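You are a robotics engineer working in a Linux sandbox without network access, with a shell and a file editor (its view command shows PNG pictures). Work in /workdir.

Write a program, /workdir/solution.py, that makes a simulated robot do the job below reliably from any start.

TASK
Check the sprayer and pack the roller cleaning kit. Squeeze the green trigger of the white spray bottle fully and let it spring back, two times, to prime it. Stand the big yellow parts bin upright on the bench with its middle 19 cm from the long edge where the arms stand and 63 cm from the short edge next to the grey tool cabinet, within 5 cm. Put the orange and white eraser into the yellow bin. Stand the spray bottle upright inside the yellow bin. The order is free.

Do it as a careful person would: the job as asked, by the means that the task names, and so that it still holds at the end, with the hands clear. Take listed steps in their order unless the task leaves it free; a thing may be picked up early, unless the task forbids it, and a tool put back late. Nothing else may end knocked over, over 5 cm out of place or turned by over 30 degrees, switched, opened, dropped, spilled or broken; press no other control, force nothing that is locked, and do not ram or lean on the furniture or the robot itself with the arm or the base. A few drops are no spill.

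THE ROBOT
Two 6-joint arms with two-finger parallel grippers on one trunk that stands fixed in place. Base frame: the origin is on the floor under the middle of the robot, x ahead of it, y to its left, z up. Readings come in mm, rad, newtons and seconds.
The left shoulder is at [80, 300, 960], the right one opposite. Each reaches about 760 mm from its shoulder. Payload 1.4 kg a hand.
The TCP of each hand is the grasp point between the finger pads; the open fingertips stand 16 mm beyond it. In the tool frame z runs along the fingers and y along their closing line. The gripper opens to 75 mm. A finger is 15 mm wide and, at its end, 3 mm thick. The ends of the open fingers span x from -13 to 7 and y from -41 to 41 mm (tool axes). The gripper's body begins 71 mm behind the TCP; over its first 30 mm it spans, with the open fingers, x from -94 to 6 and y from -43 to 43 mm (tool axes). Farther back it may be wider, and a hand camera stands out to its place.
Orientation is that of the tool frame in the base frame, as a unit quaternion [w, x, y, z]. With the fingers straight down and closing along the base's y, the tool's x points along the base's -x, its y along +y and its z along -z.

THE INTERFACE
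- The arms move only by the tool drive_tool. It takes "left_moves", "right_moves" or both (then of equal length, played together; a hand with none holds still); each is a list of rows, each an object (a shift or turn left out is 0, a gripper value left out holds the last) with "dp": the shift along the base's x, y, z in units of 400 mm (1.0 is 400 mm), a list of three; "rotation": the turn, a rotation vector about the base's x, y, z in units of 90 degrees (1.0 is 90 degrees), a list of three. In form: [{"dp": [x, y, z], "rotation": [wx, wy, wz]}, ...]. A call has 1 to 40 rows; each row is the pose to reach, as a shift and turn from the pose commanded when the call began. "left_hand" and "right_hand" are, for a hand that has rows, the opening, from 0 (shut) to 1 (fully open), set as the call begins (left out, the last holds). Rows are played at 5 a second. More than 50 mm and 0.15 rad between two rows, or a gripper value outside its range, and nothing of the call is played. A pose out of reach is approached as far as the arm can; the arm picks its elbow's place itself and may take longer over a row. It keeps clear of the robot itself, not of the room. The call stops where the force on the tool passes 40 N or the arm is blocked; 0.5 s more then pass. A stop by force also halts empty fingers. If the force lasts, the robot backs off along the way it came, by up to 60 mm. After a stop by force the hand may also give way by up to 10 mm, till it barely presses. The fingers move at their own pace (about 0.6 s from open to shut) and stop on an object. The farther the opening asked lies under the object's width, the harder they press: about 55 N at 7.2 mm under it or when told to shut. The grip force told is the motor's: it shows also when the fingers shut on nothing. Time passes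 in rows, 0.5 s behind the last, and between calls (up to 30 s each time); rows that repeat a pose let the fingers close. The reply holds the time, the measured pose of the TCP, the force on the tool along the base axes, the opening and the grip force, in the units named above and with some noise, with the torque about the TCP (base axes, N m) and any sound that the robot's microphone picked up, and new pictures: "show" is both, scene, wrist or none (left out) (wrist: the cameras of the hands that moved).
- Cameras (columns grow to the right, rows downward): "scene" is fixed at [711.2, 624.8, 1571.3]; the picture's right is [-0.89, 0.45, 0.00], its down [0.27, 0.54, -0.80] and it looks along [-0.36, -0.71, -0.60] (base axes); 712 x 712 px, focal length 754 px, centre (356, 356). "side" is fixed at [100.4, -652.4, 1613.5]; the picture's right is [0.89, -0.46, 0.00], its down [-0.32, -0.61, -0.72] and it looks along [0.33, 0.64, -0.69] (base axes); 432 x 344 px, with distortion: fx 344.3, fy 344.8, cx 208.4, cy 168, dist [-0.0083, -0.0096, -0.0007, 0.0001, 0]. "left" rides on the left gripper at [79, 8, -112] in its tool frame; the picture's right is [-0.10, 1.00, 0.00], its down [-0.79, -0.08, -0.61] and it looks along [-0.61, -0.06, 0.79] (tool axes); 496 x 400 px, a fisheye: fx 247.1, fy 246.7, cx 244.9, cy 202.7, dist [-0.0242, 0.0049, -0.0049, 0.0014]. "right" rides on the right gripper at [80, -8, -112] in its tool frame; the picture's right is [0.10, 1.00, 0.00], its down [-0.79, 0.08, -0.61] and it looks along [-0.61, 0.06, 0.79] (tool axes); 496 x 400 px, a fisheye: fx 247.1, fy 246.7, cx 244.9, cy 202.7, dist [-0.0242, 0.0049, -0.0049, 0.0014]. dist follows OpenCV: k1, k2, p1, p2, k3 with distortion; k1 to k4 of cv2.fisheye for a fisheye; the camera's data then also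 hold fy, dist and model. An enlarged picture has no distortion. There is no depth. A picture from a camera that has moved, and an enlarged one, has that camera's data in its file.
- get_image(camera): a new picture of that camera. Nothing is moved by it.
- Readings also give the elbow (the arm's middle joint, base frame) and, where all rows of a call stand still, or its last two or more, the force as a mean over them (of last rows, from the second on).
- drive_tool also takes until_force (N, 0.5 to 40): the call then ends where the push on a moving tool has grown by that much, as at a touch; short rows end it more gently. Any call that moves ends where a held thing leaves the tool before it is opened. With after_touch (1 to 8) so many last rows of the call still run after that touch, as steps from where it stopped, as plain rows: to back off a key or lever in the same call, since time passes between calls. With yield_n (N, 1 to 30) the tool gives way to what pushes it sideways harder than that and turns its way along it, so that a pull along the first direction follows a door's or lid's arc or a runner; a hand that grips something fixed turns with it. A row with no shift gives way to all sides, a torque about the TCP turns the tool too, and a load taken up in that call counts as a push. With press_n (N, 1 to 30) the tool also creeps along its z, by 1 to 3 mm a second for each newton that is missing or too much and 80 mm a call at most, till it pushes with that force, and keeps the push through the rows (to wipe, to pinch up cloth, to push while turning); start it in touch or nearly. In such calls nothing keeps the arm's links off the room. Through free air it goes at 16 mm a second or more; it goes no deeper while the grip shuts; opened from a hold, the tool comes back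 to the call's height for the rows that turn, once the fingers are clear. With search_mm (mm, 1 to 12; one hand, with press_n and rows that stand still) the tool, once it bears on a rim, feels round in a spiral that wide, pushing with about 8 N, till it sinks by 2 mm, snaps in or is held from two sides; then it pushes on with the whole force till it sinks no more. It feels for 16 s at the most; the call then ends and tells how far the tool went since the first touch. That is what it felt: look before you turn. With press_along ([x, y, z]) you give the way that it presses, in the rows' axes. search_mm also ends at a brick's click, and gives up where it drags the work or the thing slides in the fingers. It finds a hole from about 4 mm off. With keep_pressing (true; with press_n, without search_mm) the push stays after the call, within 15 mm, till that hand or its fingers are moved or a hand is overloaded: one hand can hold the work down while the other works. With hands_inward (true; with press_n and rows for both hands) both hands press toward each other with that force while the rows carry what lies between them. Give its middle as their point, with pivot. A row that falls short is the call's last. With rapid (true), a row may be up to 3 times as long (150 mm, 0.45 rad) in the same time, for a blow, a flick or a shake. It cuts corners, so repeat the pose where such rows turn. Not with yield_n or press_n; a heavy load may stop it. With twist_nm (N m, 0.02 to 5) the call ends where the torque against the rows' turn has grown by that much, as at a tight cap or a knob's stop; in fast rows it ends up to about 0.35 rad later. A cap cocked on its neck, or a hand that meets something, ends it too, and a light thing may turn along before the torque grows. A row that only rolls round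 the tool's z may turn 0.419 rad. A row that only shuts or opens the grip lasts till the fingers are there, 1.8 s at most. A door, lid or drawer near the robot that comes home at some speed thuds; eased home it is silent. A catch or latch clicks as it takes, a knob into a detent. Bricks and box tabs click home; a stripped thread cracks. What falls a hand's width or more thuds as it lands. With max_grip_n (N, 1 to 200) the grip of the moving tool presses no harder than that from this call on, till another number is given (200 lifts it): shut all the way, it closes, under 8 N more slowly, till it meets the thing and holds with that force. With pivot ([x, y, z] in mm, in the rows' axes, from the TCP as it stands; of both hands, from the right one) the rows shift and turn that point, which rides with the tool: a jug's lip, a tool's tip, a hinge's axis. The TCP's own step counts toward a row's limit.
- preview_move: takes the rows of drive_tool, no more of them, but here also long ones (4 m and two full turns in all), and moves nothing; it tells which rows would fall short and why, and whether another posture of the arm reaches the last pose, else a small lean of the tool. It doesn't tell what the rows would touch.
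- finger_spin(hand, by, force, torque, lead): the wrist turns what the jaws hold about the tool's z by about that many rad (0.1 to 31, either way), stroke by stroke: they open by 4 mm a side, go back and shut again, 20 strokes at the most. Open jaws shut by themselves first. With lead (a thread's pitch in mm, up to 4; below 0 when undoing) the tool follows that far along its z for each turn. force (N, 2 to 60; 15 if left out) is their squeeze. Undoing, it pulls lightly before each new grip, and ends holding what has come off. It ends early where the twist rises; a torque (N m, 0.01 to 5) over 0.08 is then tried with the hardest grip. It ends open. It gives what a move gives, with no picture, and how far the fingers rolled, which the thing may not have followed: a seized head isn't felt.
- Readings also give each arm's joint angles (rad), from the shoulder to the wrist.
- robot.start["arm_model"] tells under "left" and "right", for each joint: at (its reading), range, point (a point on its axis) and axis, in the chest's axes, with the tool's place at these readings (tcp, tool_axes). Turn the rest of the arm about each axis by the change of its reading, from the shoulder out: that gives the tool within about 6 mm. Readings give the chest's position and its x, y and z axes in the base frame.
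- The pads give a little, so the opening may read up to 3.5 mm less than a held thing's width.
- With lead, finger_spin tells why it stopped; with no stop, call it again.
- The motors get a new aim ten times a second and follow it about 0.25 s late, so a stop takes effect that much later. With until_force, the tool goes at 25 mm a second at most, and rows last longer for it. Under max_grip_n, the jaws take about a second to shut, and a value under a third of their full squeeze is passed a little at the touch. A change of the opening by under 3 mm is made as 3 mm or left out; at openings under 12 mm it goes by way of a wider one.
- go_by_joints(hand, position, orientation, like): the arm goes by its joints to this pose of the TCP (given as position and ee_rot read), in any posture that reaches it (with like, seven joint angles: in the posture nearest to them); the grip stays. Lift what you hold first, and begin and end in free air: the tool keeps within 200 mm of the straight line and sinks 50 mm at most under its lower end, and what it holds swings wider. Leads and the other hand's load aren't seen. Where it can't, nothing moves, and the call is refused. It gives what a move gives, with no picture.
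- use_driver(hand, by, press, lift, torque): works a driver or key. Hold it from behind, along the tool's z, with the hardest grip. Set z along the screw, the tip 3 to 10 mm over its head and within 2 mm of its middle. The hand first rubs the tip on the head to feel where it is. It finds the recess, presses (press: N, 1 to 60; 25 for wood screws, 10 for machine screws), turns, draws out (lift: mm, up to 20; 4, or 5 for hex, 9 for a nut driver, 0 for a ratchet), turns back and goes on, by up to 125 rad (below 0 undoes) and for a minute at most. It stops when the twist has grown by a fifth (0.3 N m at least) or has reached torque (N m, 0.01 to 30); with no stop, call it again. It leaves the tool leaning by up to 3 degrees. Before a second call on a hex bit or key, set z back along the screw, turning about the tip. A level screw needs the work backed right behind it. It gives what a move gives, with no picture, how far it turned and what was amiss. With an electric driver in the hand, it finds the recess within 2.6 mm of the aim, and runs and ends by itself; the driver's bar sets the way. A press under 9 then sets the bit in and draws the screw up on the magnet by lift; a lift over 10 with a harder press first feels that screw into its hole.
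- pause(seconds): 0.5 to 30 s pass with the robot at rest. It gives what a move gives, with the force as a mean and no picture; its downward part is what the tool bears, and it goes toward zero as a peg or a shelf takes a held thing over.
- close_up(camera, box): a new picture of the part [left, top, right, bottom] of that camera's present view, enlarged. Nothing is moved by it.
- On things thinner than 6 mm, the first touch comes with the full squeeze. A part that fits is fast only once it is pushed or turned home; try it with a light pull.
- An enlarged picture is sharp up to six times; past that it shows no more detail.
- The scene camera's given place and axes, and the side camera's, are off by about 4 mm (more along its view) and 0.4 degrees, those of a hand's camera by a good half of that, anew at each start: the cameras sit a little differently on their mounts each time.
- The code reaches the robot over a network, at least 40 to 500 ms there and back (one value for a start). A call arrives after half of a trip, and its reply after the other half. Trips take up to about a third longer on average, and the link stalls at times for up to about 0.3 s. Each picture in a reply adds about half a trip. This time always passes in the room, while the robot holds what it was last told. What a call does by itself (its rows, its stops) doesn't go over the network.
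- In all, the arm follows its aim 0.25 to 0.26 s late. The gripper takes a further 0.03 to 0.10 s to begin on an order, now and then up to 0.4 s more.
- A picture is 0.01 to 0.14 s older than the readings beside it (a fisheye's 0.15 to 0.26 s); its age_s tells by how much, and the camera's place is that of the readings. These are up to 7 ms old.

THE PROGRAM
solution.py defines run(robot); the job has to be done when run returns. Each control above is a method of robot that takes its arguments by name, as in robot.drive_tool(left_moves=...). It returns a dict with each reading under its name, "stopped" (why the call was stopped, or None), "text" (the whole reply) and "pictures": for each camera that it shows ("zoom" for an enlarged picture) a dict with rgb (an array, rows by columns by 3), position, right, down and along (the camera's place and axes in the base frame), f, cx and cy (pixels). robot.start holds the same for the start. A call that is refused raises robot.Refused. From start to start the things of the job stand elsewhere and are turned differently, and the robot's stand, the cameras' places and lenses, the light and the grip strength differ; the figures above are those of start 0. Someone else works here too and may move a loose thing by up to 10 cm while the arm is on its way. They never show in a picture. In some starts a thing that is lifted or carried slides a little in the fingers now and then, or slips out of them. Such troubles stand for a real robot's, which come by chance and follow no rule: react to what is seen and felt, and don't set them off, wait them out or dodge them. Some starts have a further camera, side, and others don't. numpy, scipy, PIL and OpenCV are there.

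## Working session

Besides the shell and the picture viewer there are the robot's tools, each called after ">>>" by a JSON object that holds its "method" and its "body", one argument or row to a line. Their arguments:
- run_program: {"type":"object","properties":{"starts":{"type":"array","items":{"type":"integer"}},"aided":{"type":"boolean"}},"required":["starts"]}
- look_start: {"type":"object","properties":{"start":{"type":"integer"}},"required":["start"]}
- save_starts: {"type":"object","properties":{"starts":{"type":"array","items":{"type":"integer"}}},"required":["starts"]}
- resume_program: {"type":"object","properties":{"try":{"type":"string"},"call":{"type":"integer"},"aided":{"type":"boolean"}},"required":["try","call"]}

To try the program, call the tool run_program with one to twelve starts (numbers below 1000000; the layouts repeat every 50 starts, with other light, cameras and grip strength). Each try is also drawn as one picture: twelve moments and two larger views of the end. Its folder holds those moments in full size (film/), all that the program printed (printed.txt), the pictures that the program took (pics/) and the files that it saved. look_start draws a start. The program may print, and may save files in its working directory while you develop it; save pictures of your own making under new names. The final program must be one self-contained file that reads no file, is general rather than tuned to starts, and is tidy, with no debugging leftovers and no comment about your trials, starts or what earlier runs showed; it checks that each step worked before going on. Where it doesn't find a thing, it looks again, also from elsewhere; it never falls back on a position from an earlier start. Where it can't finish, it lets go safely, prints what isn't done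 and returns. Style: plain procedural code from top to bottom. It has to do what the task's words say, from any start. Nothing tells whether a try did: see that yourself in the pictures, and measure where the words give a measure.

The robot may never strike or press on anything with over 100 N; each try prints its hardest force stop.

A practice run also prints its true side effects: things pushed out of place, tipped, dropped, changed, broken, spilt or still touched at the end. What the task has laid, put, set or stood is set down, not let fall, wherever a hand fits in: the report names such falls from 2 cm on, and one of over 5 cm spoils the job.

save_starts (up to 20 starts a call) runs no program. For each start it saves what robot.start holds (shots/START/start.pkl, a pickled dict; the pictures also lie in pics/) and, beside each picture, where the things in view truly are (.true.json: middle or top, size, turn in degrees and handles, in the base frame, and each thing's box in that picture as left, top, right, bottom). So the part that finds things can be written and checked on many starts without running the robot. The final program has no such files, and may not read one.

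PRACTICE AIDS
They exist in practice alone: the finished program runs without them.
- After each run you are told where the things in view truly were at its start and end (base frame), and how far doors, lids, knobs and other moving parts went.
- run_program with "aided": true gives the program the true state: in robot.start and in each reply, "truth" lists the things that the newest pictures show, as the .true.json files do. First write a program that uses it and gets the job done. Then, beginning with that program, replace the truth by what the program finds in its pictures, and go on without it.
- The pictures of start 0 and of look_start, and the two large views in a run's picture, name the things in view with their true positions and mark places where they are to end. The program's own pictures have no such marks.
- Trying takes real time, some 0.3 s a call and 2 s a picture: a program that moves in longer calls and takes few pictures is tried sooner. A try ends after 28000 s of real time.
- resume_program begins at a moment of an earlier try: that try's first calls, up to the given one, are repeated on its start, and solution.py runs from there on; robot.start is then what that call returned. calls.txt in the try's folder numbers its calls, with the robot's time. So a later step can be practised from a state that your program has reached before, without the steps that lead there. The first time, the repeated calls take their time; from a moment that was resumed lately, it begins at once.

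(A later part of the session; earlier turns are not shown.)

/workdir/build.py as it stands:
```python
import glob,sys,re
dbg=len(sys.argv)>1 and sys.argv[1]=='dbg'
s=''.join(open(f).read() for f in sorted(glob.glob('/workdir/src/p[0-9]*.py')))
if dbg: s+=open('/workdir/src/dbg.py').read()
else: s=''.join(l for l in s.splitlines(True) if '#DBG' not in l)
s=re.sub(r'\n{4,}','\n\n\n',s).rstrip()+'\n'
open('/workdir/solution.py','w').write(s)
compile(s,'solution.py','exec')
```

```bash
cd /workdir && cat src/p2_models.py src/p3_vision.py; cat src/dbg.py
```

```text
# ---------------------------------------------------------------- solid models

def box(x0, x1, y0, y1, z0, z1):
    return [(x, y, z) for x in (x0, x1) for y in (y0, y1) for z in (z0, z1)]


def prism(profile, half_width):
    return [(x, y, z) for x, z in profile for y in (-half_width, half_width)]


def ring(half_x, half_y, z, power=1.0):
    angles = np.linspace(0, 2 * np.pi, 20, endpoint=False)
    cos, sin = np.cos(angles), np.sin(angles)
    return list(zip(half_x * np.sign(cos) * np.abs(cos) ** power,
                    half_y * np.sign(sin) * np.abs(sin) ** power, [z] * 20))


def make_model(parts, colour=None, spacing=3.0):
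    """A union of convex parts, each (points, paint): 1 has the colour, 0 has not, 2 has it in places."""
    planes, starts, edges = [], [], []
    for points, paint in parts:
        hull = ConvexHull(np.array(points, float))
        starts.append(sum(map(len, planes)))
        planes.append(np.unique(hull.equations.round(5), axis=0))
        for face, others in enumerate(hull.neighbors):
            for other in others[others > face]:
                normals = hull.equations[[face, other], :3]
                if normals[0] @ normals[1] > 0.9999 or paint == 2:
                    continue
                a, b = hull.points[np.intersect1d(hull.simplices[face], hull.simplices[other])]
                count = max(1, round(np.linalg.norm(b - a) / spacing))
                edges += [(a + (b - a) * (k + 0.5) / count, unit(b - a), *normals) for k in range(count)]
    painted = np.vstack([points for points, paint in parts if paint == 1] or [parts[0][0]])
    middle = (painted.min(0) + painted.max(0)) / 2
    return {"planes": np.vstack(planes), "starts": starts, "edges": np.array(edges), "colour": colour,
            "paints": np.array([paint for _, paint in parts]), "middle": middle,
            "radius": np.linalg.norm(painted - middle, axis=1).max()}


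def bin_model():
    """The parts bin: origin under its middle, the low front wall toward +x."""
    def tapered(points):
        return [(x * (1 - 0.04 * (1 - z / 125)), y * (1 - 0.06 * (1 - z / 125)), z) for x, y, z in points]
    parts = [box(-115.5, 115.5, -73, 73, 0, 3), box(-116.5, -114, -72, 72, 0, 125),
             box(114, 116.5, -72, 72, 0, 70)]
    for side in (-1, 1):
        parts += [box(-114, 114, side * 72, side * 74.5, 0, 125),
                  box(114, 116.5, side * 63.5, side * 72, 0, 125)]
    label = box(115, 117.5, -55, 55, 32, 57)
    return make_model([(tapered(p), 1) for p in parts] + [(tapered(label), 0)], "yellow", 8.0)


def sprayer_model(pulled=0.0):
    """The spray bottle: origin under its neck, the nozzle toward +x, the trigger pulled by so many degrees."""
    def swung(points):
        pivot = np.array([36.0, 0.0, 248.0])
        return (np.array(points) - pivot) @ turn([0, pulled, 0]).T + pivot
    green = [ring(16.5, 16.5, 206) + ring(16.5, 16.5, 224.5),
             ring(13.51, 13.51, 205.99) + ring(13.51, 13.51, 207),
             ring(10.5, 10.5, 224) + ring(10.5, 10.5, 240),
             box(44, 58, -7.5, 7.5, 250.5, 265.5),
             swung(prism([(29.5, 248), (39, 248), (46.7, 220), (39.5, 220)], 6.5)),
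             swung(prism([(39.5, 220), (46.7, 220), (43.5, 199.5), (38.5, 199.5)], 6.5))]
    white = [prism([(-36, 243), (-29, 262), (-24, 266), (42, 270), (44, 268), (44, 247), (13, 237.5),
                    (-19, 235.5)], 11),
             prism([(-36, 243), (-19, 235.5), (-35, 224.5), (-39, 225), (-41, 229)], 11),
             ring(13.5, 13.5, 182) + ring(13.5, 13.5, 206),
             ring(13.5, 13.5, 182) + ring(50, 28, 120, 0.8) + ring(52, 29, 100, 0.8)]
    labelled = ring(52, 29, 100, 0.8) + ring(52, 29, 0, 0.8)
    return make_model([(p, 1) for p in green] + [(p, 0) for p in white] + [(labelled, 2)], "green", 2.0)


def eraser_model():
    """The eraser: origin under its middle, the bare white end toward +x."""
    sections = [(-31.2, -30.5, 0), (-30.5, 7.7, 1), (7.7, 31, 0)]
    return make_model([(box(x0, x1, -11, 11, 0, 11.7), paint) for x0, x1, paint in sections], "orange", 2.0)


def hand_model(opening):
    """The fingers and the gripper's body in the tool frame, a little larger than they are."""
    parts = [box(-96, 9, -56, 56, -100, -58)]
    for side in (-1, 1):
        inner = side * (opening / 2 - 1.5)
        parts.append(box(-8, 9, inner, inner + side * 7, 17, 18) + box(-92, 9, inner, inner + side * 24, -60, -59))
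    return make_model([(p, 0) for p in parts], spacing=100.0)


def cast(model, origin, rays):
    """Paint (-1 for none) and distance of what each ray meets first, in the model's frame."""
    normals = model["planes"][:, :3]
    slope = rays @ normals.T
    slope[np.abs(slope) < 1e-9] = 1e-9
    reach = -(normals @ origin + model["planes"][:, 3]) / slope
    enter = np.maximum.reduceat(np.where(slope < 0, reach, -np.inf), model["starts"], axis=1)
    leave = np.minimum.reduceat(np.where(slope > 0, reach, np.inf), model["starts"], axis=1)
    enter[(enter > leave) | (leave < 0)] = np.inf
    distance = enter.min(1)
    return np.where(np.isfinite(distance), model["paints"][enter.argmin(1)], -1), distance


def distance_to(model, pose, points):
    """A lower bound of each point's distance from the model."""
    heights = apply(np.linalg.inv(pose), points) @ model["planes"][:, :3].T + model["planes"][:, 3]
    return np.maximum.reduceat(heights, model["starts"], axis=1).min(1)


BIN = bin_model()
SPRAYER = sprayer_model()
ERASER = eraser_model()
MODELS = {"bin": BIN, "sprayer": SPRAYER, "eraser": ERASER}


# ---------------------------------------------------------------- pictures

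GREY_TINT = np.array([0.963, 1.0, 1.013])  # of the floor and the walls, through a camera without a colour cast


def white_balance(rgb):
    """Channel gains that take a camera's colour cast out. The coolest large part of its picture is the grey room."""
    pixels = cv2.blur(rgb.astype(np.float32), (5, 5)).reshape(-1, 3)
    pixels = pixels[(pixels.min(1) > 40) & (pixels.max(1) < 245)]
    tints = pixels / pixels[:, 1:2]
    warmth = tints[:, 0] / tints[:, 2]
    low, high = np.percentile(warmth, [4, 16])
    return (GREY_TINT / np.median(tints[(warmth >= low) & (warmth <= high)], 0)).astype(np.float32)


def make_view(picture, gains, tool=None, opening=75.0):
    """A picture with its camera's axes, its colour scores (over 0 on the colour) and the hand in it."""
    view = dict(picture)
    view["axes"] = Rotation.from_matrix(np.array([picture[k] for k in ("right", "down", "along")])).as_matrix()
    view["position"] = np.array(picture["position"], float)
    view["tool"] = tool
    view["hand"] = None if tool is None else hand_model(opening)
    rgb = view["smooth"] = cv2.GaussianBlur(picture["rgb"] * gains, (0, 0), 0.8) + 6
    red, yellow = np.log(rgb[..., 0] / rgb[..., 1]), np.log(rgb[..., 1] / rgb[..., 2])
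    view["yellow"] = np.minimum.reduce([yellow - 0.53, 2 * (0.43 - red), 2 * (red + 0.02)])
    lettering = np.ones((2 * int(picture["f"] / 350) + 1,) * 2)
    view["orange"] = cv2.morphologyEx(np.minimum(red - 0.37, yellow - 0.4 * red), cv2.MORPH_CLOSE, lettering)
    view["green"] = np.minimum.reduce([0.5 * yellow - red - 0.15, -2 * red - 0.04, 2 * yellow - 0.06])
    view["warmth"] = red + yellow
    view["wood"] = np.minimum.reduce([red + yellow - 0.23, 2 * (0.52 - yellow), 2 * (0.36 - red), 2 * yellow - red])
    return view


def lens(view, radius):
    """Radial distortion: of the angle for a fisheye, else of its tangent."""
    k = view.get("dist")
    if k is None:
        return radius
    terms = k if view.get("model") == "fisheye" else (k[0], k[1], k[4])
    return radius * (1 + sum(term * radius ** (2 * n + 2) for n, term in enumerate(terms)))


def project(view, points):
    """Pixels (column, row) of points; far outside the picture for points behind the camera."""
    local = (np.asarray(points, float) - view["position"]) @ view["axes"].T
    angle = np.arctan2(np.linalg.norm(local[..., :2], axis=-1), local[..., 2])[..., None]
    radius = np.minimum(angle, 1.4) if view.get("model") == "fisheye" else np.tan(np.minimum(angle, 1.1))
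    offset = unit(local[..., :2]) * lens(view, radius)
    return offset * [view["f"], view.get("fy", view["f"])] + [view["cx"] - 0.5, view["cy"] - 0.5]


def sight(view, pixels):
    """Unit rays through pixels."""
    offset = (np.asarray(pixels, float) + 0.5 - [view["cx"], view["cy"]]) / [view["f"], view.get("fy", view["f"])]
    seen = np.linalg.norm(offset, axis=-1, keepdims=True)
    radius = seen.copy()
    for _ in range(5):
        radius += seen - lens(view, radius)
    angle = radius if view.get("model") == "fisheye" else np.arctan(radius)
    return np.concatenate([unit(offset) * np.sin(angle), np.cos(angle)], axis=-1) @ view["axes"]


def on_level(view, pixels, z):
    """Where the rays through pixels meet the height z; far away where they do not."""
    rays = sight(view, pixels)
    reach = (z - view["position"][2]) / np.where(np.abs(rays[..., 2:]) < 1e-6, 1e-6, rays[..., 2:])
    return view["position"] + rays * np.where(reach > 0, reach, 1e5)


def in_sight(view, pixels, distance):
    """Which pixels lie in the picture and show that distance without the own hand in front."""
    height, width = view["rgb"].shape[:2]
    clear = (pixels > 1).all(1) & (pixels < [width - 2, height - 2]).all(1)
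    if view.get("model") == "fisheye":
        clear &= np.linalg.norm(pixels - [view["cx"], view["cy"]], axis=1) < 1.04 * view["f"]
    if view["hand"] is not None:
        origin = apply(np.linalg.inv(view["tool"]), view["position"])
        clear &= cast(view["hand"], origin, sight(view, pixels) @ view["tool"][:3, :3])[1] >= distance
    return clear


def sample(image, pixels):
    return cv2.remap(image, pixels[..., 0].astype(np.float32), pixels[..., 1].astype(np.float32),
                     cv2.INTER_LINEAR, borderMode=cv2.BORDER_REPLICATE)


def pixel_size(view, point):
    return np.linalg.norm(point - view["position"]) / view["f"]


# ---------------------------------------------------------------- fitting a model to pictures

def render(view, model, pose, pixels):
    origin = apply(np.linalg.inv(pose), view["position"])
    return cast(model, origin, sight(view, pixels) @ pose[:3, :3])


def pixel_grid(centre, step, half_count):
    offsets = np.arange(-half_count, half_count + 1) * step
    return np.stack(np.meshgrid(offsets + centre[0], offsets + centre[1]), axis=-1)


def overlap(view, model, pose):
    """Samples of the colour in both model and picture, in the model alone, and in the picture alone."""
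    middle = apply(pose, model["middle"])
    step = 1.2 * model["radius"] / pixel_size(view, middle) / 35
    grid = pixel_grid(project(view, middle), step, 35)
    paint, distance = render(view, model, pose, grid.reshape(-1, 2))
    distance = np.where(paint < 0, np.linalg.norm(middle - view["position"]), distance)
    usable = in_sight(view, grid.reshape(-1, 2), distance) & (paint != 2)
    seen = sample(view[model["colour"]], grid).ravel() > 0
    around = cv2.dilate((paint == 1).reshape(71, 71).astype(np.uint8), np.ones((13, 13))).ravel() > 0
    tinted = sample(view["warmth"], grid).ravel() > 0.3
    return np.array([(usable & seen & (paint == 1)).sum(),
                     (usable & ~seen & (paint == 1)).sum() + 0.3 * (usable & tinted & (paint == 0)).sum(),
                     (usable & seen & around & (paint != 1)).sum()])


def agreement(view, model, pose):
    """From 0 to 1: how well the model at this pose covers its colour in the picture."""
    both, missing, extra = overlap(view, model, pose)
    return both / (both + missing + extra + 5)


def outline(view, model, pose):
    """Visible points on the border of the model's colour, with the picture's direction out of it."""
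    origin = apply(np.linalg.inv(pose), view["position"])
    points, tangents, first, second = model["edges"].transpose(1, 0, 2)
    facing = np.minimum(((points - origin) * first).sum(1), ((points - origin) * second).sum(1)) < 0
    points, tangents = points[facing], tangents[facing]
    across = unit(np.cross(tangents, points - origin))
    distance = np.linalg.norm(points - origin, axis=1)
    paint_a, reach_a = cast(model, origin, unit(points - 0.04 * across - origin))
    paint_b, reach_b = cast(model, origin, unit(points + 0.04 * across - origin))
    border = ((paint_a == 1) != (paint_b == 1)) & (paint_a != 2) & (paint_b != 2)
    border &= np.minimum(reach_a, reach_b) > distance - 1.5
    pixels = project(view, apply(pose, points))
    border &= in_sight(view, pixels, distance)
    along = unit(project(view, apply(pose, points + 0.1 * tangents)) - pixels)
    normals = np.c_[along[:, 1], -along[:, 0]]
    outward = project(view, apply(pose, points + across * np.where(paint_a == 1, 0.1, -0.1)[:, None])) - pixels
    normals *= np.sign((outward * normals).sum(1))[:, None]
    return points[border], pixels[border], normals[border]


def border_offsets(score, pixels, normals, reach):
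    """How far along each normal the colour's nearest border lies; nan where there is none."""
    steps = np.linspace(-reach, reach, 2 * int(min(40, reach * 1.5) + 2) + 1)
    values = sample(score, pixels[:, None] + steps[:, None] * normals[:, None])
    falls = (values[:, :-1] > 0) & (values[:, 1:] <= 0)
    places = steps[:-1] + (steps[1] - steps[0]) * values[:, :-1] / np.maximum(values[:, :-1] - values[:, 1:], 1e-6)
    places = np.where(falls, places, np.inf)
    nearest = places[np.arange(len(places)), np.abs(places).argmin(1)]
    return np.where(np.isfinite(nearest), nearest, np.nan)


def contrast_offsets(rgb, pixels, normals, reach):
    """How far along each normal the sharpest change of the picture lies; nan where there is none."""
    steps = np.linspace(-reach, reach, 26)
    values = sample(rgb, pixels[:, None] + steps[:, None] * normals[:, None])
    change = np.linalg.norm(np.diff(values, axis=1), axis=2)
    weight = np.maximum(change - 0.7 * change.max(1, keepdims=True), 0) + 1e-9
    places = (weight * (steps[1:] + steps[:-1]) / 2).sum(1) / weight.sum(1)
    return np.where(change.sum(1) > 18, places, np.nan)


def nudged(pose, change, about):
    """The pose shifted by change[:3] and turned by change[3:] about a point of the thing."""
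    axes = turn(change[3:]) @ pose[:3, :3]
    return make_pose(apply(pose, about) + change[:3] - axes @ about, axes)


def refine(view, model, pose, prior, leeway, reach):
    """Pull the model's outline onto the colour's border, from reach mm off, then onto the sharp edges.

    leeway holds how far the three shifts and three turns are expected to differ from prior.
    """
    about = model["middle"]
    passes = [(reach * part, False) for part in (1, 1, 0.7, 0.5, 0.3, 0.2)] + [(2.2, True), (1.6, True), (1.2, True)]
    for span, sharp in passes:
        points, pixels, normals = outline(view, model, pose)
        if len(points) < 8:
            break
        size = pixel_size(view, apply(pose, about))
        span = max(span / size, 2.5)
        gaps = (contrast_offsets(view["smooth"], pixels, normals, span) if sharp
                else border_offsets(view[model["colour"]], pixels, normals, span))
        slopes = np.array([((project(view, apply(nudged(pose, change, about), points)) - pixels) * normals).sum(1)
                           for change in 0.1 * np.eye(6)]).T / 0.1
        noise = 1.5 * max(1.0, 0.01 * model["radius"] / size) * np.hypot(1, gaps / (0.3 * span))
        found = np.isfinite(gaps)
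        drift = np.r_[apply(prior, about) - apply(pose, about), turn_vector(prior[:3, :3] @ pose[:3, :3].T)]
        change = np.linalg.lstsq(np.vstack([(slopes / noise[:, None])[found], np.diag(1 / np.array(leeway))]),
                                 np.r_[(gaps / noise)[found], drift / leeway], rcond=None)[0]
        pose = nudged(pose, change, about)
    return pose


def best_shift(view, model, pose):
    """Slide the model's picture over the colour. Gives the match (0 to 1) and the pose moved to it."""
    middle = apply(pose, model["middle"])
    centre = project(view, middle)
    step = 1.2 * model["radius"] / pixel_size(view, middle) / 18
    paint = render(view, model, pose, pixel_grid(centre, step, 18).reshape(-1, 2))[0].reshape(37, 37)
    shape = (paint == 1).astype(np.float32)
    around = cv2.dilate(shape, np.ones((7, 7))) * (paint != 2)
    seen = (sample(view[model["colour"]], pixel_grid(centre, step, 32)) > 0).astype(np.float32)
    both = cv2.matchTemplate(seen, shape, cv2.TM_CCORR)
    match = both / (shape.sum() + cv2.matchTemplate(seen, around.astype(np.float32), cv2.TM_CCORR) - both + 1)
    row, column = np.unravel_index(match.argmax(), match.shape)
    pixel = centre + step * np.array([column - 14, row - 14])
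    if view["tool"] is None:
        spot = on_level(view, pixel, middle[2])
    else:
        spot = view["position"] + sight(view, pixel) * np.linalg.norm(middle - view["position"])
    return match.max(), shifted(pose, spot - middle)


def within_work_area(point):
    return 200 < point[0] < 900 and abs(point[1]) < 800


def spots_behind(view, pixel, z):
    """Places at about the height z that a pixel may show: a nearly level ray allows several."""
    ray = sight(view, pixel)
    if abs(ray[2]) > 0.35:
        return [on_level(view, pixel, z)]
    return [view["position"] + ray * reach for reach in 120 * 1.25 ** np.arange(12)
            if abs(view["position"][2] + ray[2] * reach - z) < 20 + 0.1 * reach]


def guesses(view, model, rests):
    """Rough poses, best first, from the patches of the model's colour. rests: the ways it can rest."""
    mask = cv2.morphologyEx((view[model["colour"]] > 0).astype(np.uint8), cv2.MORPH_OPEN, np.ones((2, 2)))
    _, _, stats, centres = cv2.connectedComponentsWithStats(mask)
    patches = [k for k in np.argsort(-stats[:, 4]) if k > 0 and stats[k, 4] >= 10][:10]
    found = []
    for rest in rests:
        middle, tried = apply(rest, model["middle"]), []
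        for patch in patches:
            for spot in spots_behind(view, centres[patch], middle[2]):
                area = stats[patch, 4] * (pixel_size(view, spot) / model["radius"]) ** 2
                if not within_work_area(spot) or not 0.08 < area < 5 or any(
                        np.linalg.norm(spot - other) < 0.4 * model["radius"] for other in tried):
                    continue
                tried.append(spot)
                for yaw in range(0, 360, 15):
                    pose = make_pose([0, 0, 0], turn(UP * yaw)) @ rest
                    found.append(best_shift(view, model, shifted(pose, spot - apply(pose, model["middle"]))))
    return [pose for match, pose in sorted(found, key=lambda item: -item[0]) if match > 0.2]


def fit(view, model, guess, tilt=3.0, spin=30.0):
    """The pose near a guess that explains the picture best, and how well (0 to 1).

    In a hand's picture a resting thing may seem raised and tilted, as the hand is not quite where it is read.
    """
    leeway = [40, 40, 0.3, 0.1, 0.1, spin] if view["tool"] is None else [40, 40, 15, tilt, tilt, spin]
    pose = refine(view, model, guess, guess, leeway, 0.25 * model["radius"])
    if model is ERASER:
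        pose = best_of([(way, whiteness_of_end(view, way)) for way in (pose, reversed_pose(model, pose))])[0]
    return pose, agreement(view, model, pose)


def whiteness_of_end(view, pose):
    """How much blue the picture has where the eraser's bare end should be."""
    return sample(view["smooth"][..., 2], project(view, apply(pose, [box(13, 27, -6, 6, 11, 12)]))).mean()


def reversed_pose(model, pose):
    """The same thing turned end for end about the middle of its colour."""
    return nudged(pose, np.array([0, 0, 0, 0, 0, 180.0]), model["middle"])


def search(view, model, rests):
    """The pose anywhere in the picture that explains it best, and how well (0 to 1)."""
    tried, fits = [], [(None, 0.0)]
    for guess in guesses(view, model, rests):
        if len(tried) < 5 and not any(alike(model, guess, other, 0.5 * model["radius"], 40) for other in tried):
            tried.append(guess)
            fits.append(fit(view, model, guess))
    if best_of(fits)[1] > 0:
        fits.append(fit(view, model, reversed_pose(model, best_of(fits)[0])))
    return best_of(fits)


def alike(model, first, second, distance, angle):
    return (np.linalg.norm(apply(first, model["middle"]) - apply(second, model["middle"])) < distance
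            and np.linalg.norm(turn_vector(first[:3, :3] @ second[:3, :3].T)) < angle)


import pickle as _pk, time as _tm
_LOG=[]; _ST={}; _MV=[]
np.set_printoptions(precision=1,suppress=True,linewidth=250)
def note(*a):
    with open('dbg.txt','a') as f: print(*a,file=f)
def _truth(r):
    for t in r.get('truth') or []: _ST[t['name']]=t
def _slim(r): return {k:v for k,v in r.items() if k not in('pictures','truth','arm_model','text')}
def note_move(cell,hand,move):
    target=cell.pop('target',None)
    r=cell['now']; _truth(r); tool=tool_now(cell,hand)
    _MV.append(dict(hand=hand,r=_slim(r),move=move,target=target,load=cell['loads'][hand]))
    e='' if target is None else 'err %s %s'%((tool-target)[:3,3],turn_vector(tool[:3,:3]@target[:3,:3].T))
    note('    t%.0f'%r['time_s'],hand[0],tool[:3,3].round(),e,'lead',(cell['commands'][hand]-tool)[:3,3].round(),'F',np.round(r[hand+'_contact_force']),'op',r[hand+'_opening'],r['stopped'] or '',r.get('heard') or '')
def note_picture(cell,camera,reply):
    _truth(reply); pic=list(reply['pictures'].values())[0]
    _LOG.append(dict(name=camera,gains=cell['gains'][camera],pic=pic,truth=dict(_ST),seen=[t['name'] for t in reply.get('truth') or []],r=_slim(cell['now']),mounts=dict(cell['mounts']),fits=[],loads=dict(cell['loads'])))
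_N={'bin':'parts bin','sprayer':'cleaner spray','eraser':'eraser'}
def _ts(name):
    t=_ST.get(_N[name])
    return 'T %s y%s t%s z%s'%([int(c) for c in t['centre'][:2]],t.get('yaw'),t.get('tilt'),t.get('foot_top_z')[0]) if t else ''
def note_fit(cell,name,view,pose,score):
    _LOG[-1]['fits'].append((name,pose,score))
    if pose is None: note('  #%d'%(len(_LOG)-1),_LOG[-1]['name'],name,'none',_ts(name)); return
    u=pose if view['tool'] is None or lean(pose)>25 else upright(pose,view['tool'][:3,3])
    note('  #%d'%(len(_LOG)-1),_LOG[-1]['name'],name,u[:3,3],'y%.0f'%heading(pose[:3,0]),'lean',pose[:2,2]*57.3,'s %.2f'%score,_ts(name))
def note_look(cell):
    if not _ST: return
    look(cell,'right'); note('  #%d'%(len(_LOG)-1),'look',*[n+' '+_ts(n) for n in _N])
def note_rest(cell,hand,rest):
    if not _ST: return
    look(cell,hand); note('  #%d'%(len(_LOG)-1),'REST',(tool_now(cell,hand)-rest)[:3,3],_ts(cell['holds'][hand]['name']))
def _inbin():
    if 'eraser' not in _ST or 'parts bin' not in _ST: return ''
    b,e=_ST['parts bin'],_ST['eraser']
    return 'T %s'%(turn(UP*(90-b['yaw']))@(np.array(e['centre'])-b['centre']))[:2]
def note_keep(): pass
def note_seat(cell,grip):
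    tool=tool_now(cell,'left'); e=tool@np.linalg.inv(grip)
    view=look_closely(cell,'left',apply(e,SPRAYER['middle']),1.9*SPRAYER['radius'])
    p,s=fit_near(view,SPRAYER,e,5,8); _LOG[-1]['fits'].append(('sprayer',p,s))
    rel=np.linalg.inv(e)@p
    note('  #%d'%(len(_LOG)-1),'SEAT s %.2f'%s,apply(rel,[0,0,212])-[0,0,212],turn_vector(rel[:3,:3]),'grip',grip[:2,2].round(),_ts('sprayer'))
def note_end():
    _pk.dump(_LOG,open('log.pkl','wb')); _pk.dump(_MV,open('moves.pkl','wb'))
NOFIXED=False
def note_begin(cell):
    if NOFIXED: cell["fixed cameras"]=[]
_run=run
def run(robot):
    try: _run(robot)
    finally: note_end()
```

```bash
cd /workdir && python3 build.py dbg && (OMP_NUM_THREADS=1 nohup python3 geo.py 0 84 > geo_out.txt 2>&1 &) ; ls runs | tail -3; nproc
```

```text
017_start29
017_start30
017_start31
2
```

>>> {"method": "run_program", "body": {
  "starts": [20,29,24,25,212,73],
  "aided": true
}}

```text
start 20: the program ran to its end; ended at 450 s after 237 calls; force stops 0; side effects: none; picture: runs/022_start20/film.png
truly, at the start (base frame, mm): cleaner spray trigger middle [552.0, 281.0, 1085.0], turned to -0.0 degrees (shut 0.0, open 20.0); parts bin middle [576.0, -207.0, 922.0], turned 88.0 degrees; workbench front strip top [610.0, 250.0, 860.0], turned -90.0 degrees; eraser middle [627.0, 194.0, 866.0], turned -24.0 degrees; cleaner spray middle [588.0, 281.0, 995.0], turned 0.0 degrees
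truly, at the end (base frame, mm): cleaner spray trigger middle [657.0, 40.0, 1089.0], turned to -0.0 degrees (shut 0.0, open 20.0); parts bin middle [650.0, 37.0, 922.0], turned -101.0 degrees; workbench front strip top [610.0, 250.0, 860.0], turned -90.0 degrees; eraser middle [589.0, 50.0, 870.0], turned -10.0 degrees; cleaner spray middle [693.0, 34.0, 999.0], turned -10.0 degrees
truly, parts that move: cleaner spray trigger turns from 0 (shut) to 20 (open) degrees: -0 at the start, -0 to 20 on the way, -0 at the end; yellow disc left tip turns from 0 (shut) to 50 (open) degrees: -0 at the start, -0 to -0 on the way, -0 at the end; yellow disc right tip turns from 0 (shut) to 50 (open) degrees: -0 at the start, -0 to -0 on the way, -0 at the end; yellow disc right wing turns from 0 (shut) to 50 (open) degrees: -0 at the start, -0 to -0 on the way, -0 at the end; plain shaft turns from 0 (shut) to 360 (open) degrees: -0 at the start, -0 to -0 on the way, -0 at the end; grooved roller turns from 0 (shut) to 360 (open) degrees: -0 at the start, -0 to -0 on the way, -0 at the end; roller sleeve slides from 0 (shut) to 55 (open) mm: 0 at the start, 0 to 0 on the way, 0 at the end; left anvil wheel turns from 0 (shut) to 360 (open) degrees: -0 at the start, -0 to -0 on the way, -0 at the end
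Trouble: the bin is not where it was seen.
Trouble: the fingers did not close on the bin.
Done: the sprayer is primed and stands, with the eraser, in the bin at its place.

start 29: the program ran to its end; ended at 253 s after 147 calls; force stops 0; side effects: none; picture: runs/022_start29/film.png
truly, at the start (base frame, mm): cleaner spray trigger middle [407.0, 291.0, 1085.0], turned to -0.0 degrees (shut 0.0, open 20.0); parts bin middle [495.0, -259.0, 922.0], turned 179.0 degrees; workbench front strip top [460.0, 150.0, 860.0], turned -90.0 degrees; eraser middle [396.0, 125.0, 866.0], turned 175.0 degrees; cleaner spray middle [437.0, 270.0, 995.0], turned -35.0 degrees; light test card middle [635.0, 480.0, 860.0], its own corners [[608.0, 523.0, 860.0], [614.0, 433.0, 860.0], [662.0, 437.0, 860.0], [656.0, 527.0, 860.0]], 100% lying open; medium test card middle [635.0, 590.0, 860.0], its own corners [[616.0, 637.0, 860.0], [606.0, 548.0, 860.0], [654.0, 543.0, 860.0], [664.0, 632.0, 860.0]], 100% lying open; small hex key middle [641.0, -231.0, 861.0], turned -75.0 degrees; yellow disc left tip middle [630.0, -434.0, 861.0], turned to -0.0 degrees (shut 0.0, open 50.0); blue disc right wing middle [645.0, -201.0, 861.0], turned to -0.0 degrees (shut 0.0, open 50.0); yellow disc left wing middle [626.0, -459.0, 861.0], turned to -0.0 degrees (shut 0.0, open 50.0); blue scoring disc middle [651.0, -168.0, 861.0], turned -50.0 degrees; yellow disc right tip middle [655.0, -425.0, 861.0], turned to -0.0 degrees (shut 0.0, open 50.0); blue disc right tip middle [669.0, -210.0, 861.0], turned to -0.0 degrees (shut 0.0, open 50.0); bone folder middle [724.0, 575.0, 863.0], turned -78.0 degrees; heavy test card middle [635.0, 700.0, 860.0], its own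 corners [[609.0, 744.0, 860.0], [613.0, 654.0, 860.0], [661.0, 656.0, 860.0], [657.0, 746.0, 860.0]], 100% lying open
truly, at the end (base frame, mm): cleaner spray trigger middle [525.0, -60.0, 1089.0], turned to -0.0 degrees (shut 0.0, open 20.0); parts bin middle [516.0, -56.0, 922.0], turned -129.0 degrees; workbench front strip top [460.0, 150.0, 860.0], turned -90.0 degrees; eraser middle [472.0, -20.0, 870.0], turned 141.0 degrees; cleaner spray middle [553.0, -84.0, 999.0], turned -41.0 degrees; small hex key middle [641.0, -231.0, 861.0], turned -75.0 degrees; blue disc right wing middle [645.0, -201.0, 861.0], turned to -0.0 degrees (shut 0.0, open 50.0); blue scoring disc middle [651.0, -168.0, 861.0], turned -50.0 degrees; blue disc right tip middle [669.0, -210.0, 861.0], turned to -0.0 degrees (shut 0.0, open 50.0); yellow disc left tip middle [630.0, -434.0, 861.0], turned to -0.0 degrees (shut 0.0, open 50.0)
truly, parts that move: cleaner spray trigger turns from 0 (shut) to 20 (open) degrees: -0 at the start, -0 to 20 on the way, -0 at the end; yellow disc left tip turns from 0 (shut) to 50 (open) degrees: -0 at the start, -0 to -0 on the way, -0 at the end; blue disc right wing turns from 0 (shut) to 50 (open) degrees: -0 at the start, -0 to -0 on the way, -0 at the end; yellow disc left wing turns from 0 (shut) to 50 (open) degrees: -0 at the start, -0 to -0 on the way, -0 at the end; yellow disc right tip turns from 0 (shut) to 50 (open) degrees: -0 at the start, -0 to -0 on the way, -0 at the end; blue disc right tip turns from 0 (shut) to 50 (open) degrees: -0 at the start, -0 to -0 on the way, -0 at the end; yellow disc right wing turns from 0 (shut) to 50 (open) degrees: -0 at the start, -0 to -0 on the way, -0 at the end; blue disc left tip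 turns from 0 (shut) to 50 (open) degrees: -0 at the start, -0 to -0 on the way, -0 at the end
Done: the sprayer is primed and stands, with the eraser, in the bin at its place.

start 24: the program ran to its end; ended at 405 s after 210 calls; force stops 0; side effects: none; picture: runs/022_start24/film.png
truly, at the start (base frame, mm): cleaner spray trigger middle [463.0, 239.0, 1085.0], turned to -0.0 degrees (shut 0.0, open 20.0); parts bin middle [504.0, -279.0, 922.0], turned 90.0 degrees; workbench front strip top [460.0, 150.0, 860.0], turned -90.0 degrees; eraser middle [429.0, 135.0, 866.0], turned 35.0 degrees; cleaner spray middle [426.0, 245.0, 995.0], turned 172.0 degrees; light test card middle [635.0, 480.0, 860.0], its own corners [[608.0, 523.0, 860.0], [614.0, 433.0, 860.0], [662.0, 437.0, 860.0], [656.0, 527.0, 860.0]], 100% lying open; left anvil wheel middle [800.0, 290.0, 912.0], turned to -0.0 degrees (shut 0.0, open 360.0); medium test card middle [635.0, 590.0, 860.0], its own corners [[616.0, 637.0, 860.0], [606.0, 548.0, 860.0], [654.0, 543.0, 860.0], [664.0, 632.0, 860.0]], 100% lying open; plain shaft middle [800.0, 150.0, 912.0], turned to -0.0 degrees (shut 0.0, open 360.0); grooved roller middle [800.0, 142.0, 912.0], turned to -0.0 degrees (shut 0.0, open 360.0); roller sleeve middle [800.0, 141.0, 912.0], slid to 0.0 (shut 0.0, open 55.0); bone folder middle [724.0, 575.0, 863.0], turned -78.0 degrees; left feed wheel middle [868.0, 284.0, 912.0], turned to -0.0 degrees (shut 0.0, open 360.0); left wheel carriage middle [872.0, 291.0, 915.0], slid to 0.0 (shut -30.0, open 22.0); red disc left wing middle [843.0, 150.0, 918.0], turned to -0.0 degrees (shut 0.0, open 50.0); lock nut middle [868.0, 171.0, 908.0], turned -52.0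 degrees
truly, at the end (base frame, mm): cleaner spray trigger middle [561.0, -135.0, 1089.0], turned to -0.0 degrees (shut 0.0, open 20.0); parts bin middle [511.0, -75.0, 922.0], turned -129.0 degrees; workbench front strip top [460.0, 150.0, 860.0], turned -90.0 degrees; eraser middle [462.0, -36.0, 870.0], turned -39.0 degrees; cleaner spray middle [529.0, -117.0, 999.0], turned 151.0 degrees; small hex key middle [641.0, -231.0, 861.0], turned -75.0 degrees; blue disc right wing middle [645.0, -201.0, 861.0], turned to -0.0 degrees (shut 0.0, open 50.0); blue scoring disc middle [651.0, -168.0, 861.0], turned -50.0 degrees; blue disc right tip middle [669.0, -210.0, 861.0], turned to -0.0 degrees (shut 0.0, open 50.0); yellow disc left tip middle [630.0, -434.0, 861.0], turned to -0.0 degrees (shut 0.0, open 50.0)
truly, parts that move: cleaner spray trigger turns from 0 (shut) to 20 (open) degrees: -0 at the start, -0 to 20 on the way, -0 at the end; left anvil wheel turns from 0 (shut) to 360 (open) degrees: -0 at the start, -0 to -0 on the way, -0 at the end; plain shaft turns from 0 (shut) to 360 (open) degrees: -0 at the start, -0 to -0 on the way, -0 at the end; grooved roller turns from 0 (shut) to 360 (open) degrees: -0 at the start, -0 to -0 on the way, -0 at the end; roller sleeve slides from 0 (shut) to 55 (open) mm: 0 at the start, 0 to 0 on the way, 0 at the end; left feed wheel turns from 0 (shut) to 360 (open) degrees: -0 at the start, -0 to -0 on the way, -0 at the end; left wheel carriage slides from -30 (shut) to 22 (open) mm: 0 at the start, 0 to 0 on the way, 0 at the end; red disc left wing turns from 0 (shut) to 50 (open) degrees: -0 at the start, -0 to -0 on the way, -0 at the end
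Trouble: the sprayer slipped in the fingers.
Trouble in drawing back: the left arm was stopped in row 5 (left hand): the held thing left the tool; the commanded pose is now the measured one.
Done: the sprayer is primed and stands, with the eraser, in the bin at its place.

start 25: the program ran to its end; ended at 564 s after 381 calls; force stops 0; side effects: none; picture: runs/022_start25/film.png
truly, at the start (base frame, mm): cleaner spray trigger middle [460.0, 258.0, 1085.0], turned to -0.0 degrees (shut 0.0, open 20.0); parts bin middle [440.0, -283.0, 922.0], turned -1.0 degrees; workbench front strip top [460.0, 200.0, 860.0], turned -90.0 degrees; eraser middle [505.0, 189.0, 866.0], turned 152.0 degrees; cleaner spray middle [480.0, 288.0, 995.0], turned 57.0 degrees; yellow disc left tip middle [630.0, -384.0, 861.0], turned to -0.0 degrees (shut 0.0, open 50.0); yellow disc left wing middle [626.0, -409.0, 861.0], turned to -0.0 degrees (shut 0.0, open 50.0); small hex key middle [641.0, -181.0, 861.0], turned -75.0 degrees; yellow disc right tip middle [655.0, -375.0, 861.0], turned to -0.0 degrees (shut 0.0, open 50.0); yellow scoring disc middle [657.0, -420.0, 861.0], turned 110.0 degrees; yellow disc right wing middle [674.0, -391.0, 861.0], turned to -0.0 degrees (shut 0.0, open 50.0); blue disc right wing middle [645.0, -151.0, 861.0], turned to -0.0 degrees (shut 0.0, open 50.0); tommy bar middle [695.0, -270.0, 863.0], turned 8.0 degrees; blue disc right tip middle [669.0, -160.0, 861.0], turned to -0.0 degrees (shut 0.0, open 50.0); blue scoring disc middle [651.0, -118.0, 861.0], turned -50.0 degrees; blue disc left tip middle [689.0, -144.0, 861.0], turned to -0.0 degrees (shut 0.0, open 50.0)
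truly, at the end (base frame, mm): cleaner spray trigger middle [288.0, 491.0, 885.0], turned to -0.0 degrees (shut 0.0, open 20.0); parts bin middle [524.0, -20.0, 923.0], turned -112.0 degrees; workbench front strip top [460.0, 200.0, 860.0], turned -90.0 degrees; eraser middle [463.0, 5.0, 870.0], turned 159.0 degrees; cleaner spray middle [332.0, 404.0, 887.0], turned -131.0 degrees; small hex key middle [641.0, -181.0, 861.0], turned -75.0 degrees; blue disc right wing middle [645.0, -151.0, 861.0], turned to -0.0 degrees (shut 0.0, open 50.0); yellow disc left tip middle [630.0, -384.0, 861.0], turned to -0.0 degrees (shut 0.0, open 50.0); blue scoring disc middle [651.0, -118.0, 861.0], turned -50.0 degrees; yellow disc left wing middle [626.0, -409.0, 861.0], turned to -0.0 degrees (shut 0.0, open 50.0); blue disc right tip middle [669.0, -160.0, 861.0], turned to -0.0 degrees (shut 0.0, open 50.0); yellow disc right tip middle [655.0, -375.0, 861.0], turned to -0.0 degrees (shut 0.0, open 50.0)
truly, parts that move: cleaner spray trigger turns from 0 (shut) to 20 (open) degrees: -0 at the start, -0 to 20 on the way, -0 at the end; yellow disc left tip turns from 0 (shut) to 50 (open) degrees: -0 at the start, -0 to -0 on the way, -0 at the end; yellow disc left wing turns from 0 (shut) to 50 (open) degrees: -0 at the start, -0 to -0 on the way, -0 at the end; yellow disc right tip turns from 0 (shut) to 50 (open) degrees: -0 at the start, -0 to -0 on the way, -0 at the end; yellow disc right wing turns from 0 (shut) to 50 (open) degrees: -0 at the start, -0 to -0 on the way, -0 at the end; blue disc right wing turns from 0 (shut) to 50 (open) degrees: -0 at the start, -0 to -0 on the way, -0 at the end; blue disc right tip turns from 0 (shut) to 50 (open) degrees: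 -0 at the start, -0 to -0 on the way, -0 at the end; blue disc left tip turns from 0 (shut) to 50 (open) degrees: -0 at the start, -0 to -0 on the way, -0 at the end
Trouble: the bin is not where it was seen.
Trouble: the left arm was stopped in row 5 (left hand): the held thing left the tool; the commanded pose is now the measured one.
Trouble: the sprayer was not found.
Trouble: the sprayer was not found.
Trouble: the sprayer was not found.
Trouble: the sprayer was not found.
Trouble: the sprayer was not found.
Trouble: the sprayer was not found.
Trouble: the sprayer was not found.
Trouble: the sprayer was not found.
Not done: stand the sprayer in the bin

start 212: the program ran to its end; ended at 383 s after 211 calls; force stops 0; side effects: none; picture: runs/022_start212/film.png
truly, at the start (base frame, mm): cleaner spray trigger middle [480.0, 230.0, 1085.0], turned to -0.0 degrees (shut 0.0, open 20.0); parts bin middle [535.0, -384.0, 922.0], turned -90.0 degrees; workbench front strip top [510.0, 150.0, 860.0], turned -90.0 degrees; eraser middle [402.0, 151.0, 866.0], turned -60.0 degrees; cleaner spray middle [501.0, 200.0, 995.0], turned -56.0 degrees; small hex key middle [691.0, -231.0, 861.0], turned -75.0 degrees; yellow disc left tip middle [680.0, -434.0, 861.0], turned to -0.0 degrees (shut 0.0, open 50.0); blue disc right wing middle [695.0, -201.0, 861.0], turned to -0.0 degrees (shut 0.0, open 50.0); yellow disc left wing middle [676.0, -459.0, 861.0], turned to -0.0 degrees (shut 0.0, open 50.0); blue scoring disc middle [701.0, -168.0, 861.0], turned -50.0 degrees; yellow disc right tip middle [705.0, -425.0, 861.0], turned to -0.0 degrees (shut 0.0, open 50.0); light test card middle [685.0, 480.0, 860.0], its own corners [[658.0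, 523.0, 860.0], [664.0, 433.0, 860.0], [712.0, 437.0, 860.0], [706.0, 527.0, 860.0]], 100% lying open; blue disc right tip middle [719.0, -210.0, 861.0], turned to -0.0 degrees (shut 0.0, open 50.0); yellow scoring disc middle [707.0, -470.0, 861.0], turned 110.0 degrees; tommy bar middle [745.0, -320.0, 863.0], turned 8.0 degrees; yellow disc right wing middle [724.0, -441.0, 861.0], turned to -0.0 degrees (shut 0.0, open 50.0)
truly, at the end (base frame, mm): cleaner spray trigger middle [571.0, -79.0, 1089.0], turned to -0.0 degrees (shut 0.0, open 20.0); parts bin middle [573.0, -70.0, 922.0], turned -126.0 degrees; workbench front strip top [510.0, 150.0, 860.0], turned -90.0 degrees; eraser middle [528.0, -35.0, 870.0], turned -36.0 degrees; cleaner spray middle [599.0, -101.0, 999.0], turned -39.0 degrees
truly, parts that move: cleaner spray trigger turns from 0 (shut) to 20 (open) degrees: -0 at the start, -0 to 20 on the way, -0 at the end; yellow disc left tip turns from 0 (shut) to 50 (open) degrees: -0 at the start, -0 to -0 on the way, -0 at the end; blue disc right wing turns from 0 (shut) to 50 (open) degrees: -0 at the start, -0 to -0 on the way, -0 at the end; yellow disc left wing turns from 0 (shut) to 50 (open) degrees: -0 at the start, -0 to -0 on the way, -0 at the end; yellow disc right tip turns from 0 (shut) to 50 (open) degrees: -0 at the start, -0 to -0 on the way, -0 at the end; blue disc right tip turns from 0 (shut) to 50 (open) degrees: -0 at the start, -0 to -0 on the way, -0 at the end; yellow disc right wing turns from 0 (shut) to 50 (open) degrees: -0 at the start, -0 to -0 on the way, -0 at the end; blue disc left tip turns from 0 (shut) to 50 (open) degrees: -0 at the start, -0 to -0 on the way, -0 at the end
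Trouble: the left arm was stopped in row 7 (left hand): the held thing left the tool; the commanded pose is now the measured one.
Trouble: the eraser is not where it was seen.
Trouble: the left arm was stopped in row 10 (left hand): the held thing left the tool; the commanded pose is now the measured one.
Done: the sprayer is primed and stands, with the eraser, in the bin at its place.

start 73: the program ran to its end; ended at 292 s after 167 calls; force stops 0; side effects: none; picture: runs/022_start73/film.png
truly, at the start (base frame, mm): cleaner spray trigger middle [636.0, 246.0, 1085.0], turned to -0.0 degrees (shut 0.0, open 20.0); parts bin middle [493.0, -283.0, 922.0], turned 88.0 degrees; workbench front strip top [510.0, 150.0, 860.0], turned -90.0 degrees; eraser middle [561.0, 120.0, 866.0], turned 138.0 degrees; cleaner spray middle [604.0, 265.0, 995.0], turned 150.0 degrees
truly, at the end (base frame, mm): cleaner spray trigger middle [599.0, -140.0, 1089.0], turned to -0.0 degrees (shut 0.0, open 20.0); parts bin middle [556.0, -74.0, 922.0], turned -130.0 degrees; workbench front strip top [510.0, 150.0, 860.0], turned -90.0 degrees; eraser middle [512.0, -36.0, 870.0], turned 140.0 degrees; cleaner spray middle [570.0, -119.0, 999.0], turned 144.0 degrees
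truly, parts that move: cleaner spray trigger turns from 0 (shut) to 20 (open) degrees: -0 at the start, -0 to 20 on the way, -0 at the end; yellow disc left wing turns from 0 (shut) to 50 (open) degrees: -0 at the start, -0 to -0 on the way, -0 at the end; yellow disc left tip turns from 0 (shut) to 50 (open) degrees: -0 at the start, -0 to -0 on the way, -0 at the end; yellow disc right tip turns from 0 (shut) to 50 (open) degrees: -0 at the start, -0 to -0 on the way, -0 at the end; yellow disc right wing turns from 0 (shut) to 50 (open) degrees: -0 at the start, -0 to -0 on the way, -0 at the end; blue disc right wing turns from 0 (shut) to 50 (open) degrees: -0 at the start, -0 to -0 on the way, -0 at the end; left anvil wheel turns from 0 (shut) to 360 (open) degrees: -0 at the start, -0 to -0 on the way, -0 at the end; plain shaft turns from 0 (shut) to 360 (open) degrees: -0 at the start, -0 to -0 on the way, -0 at the end
Done: the sprayer is primed and stands, with the eraser, in the bin at its place.
```

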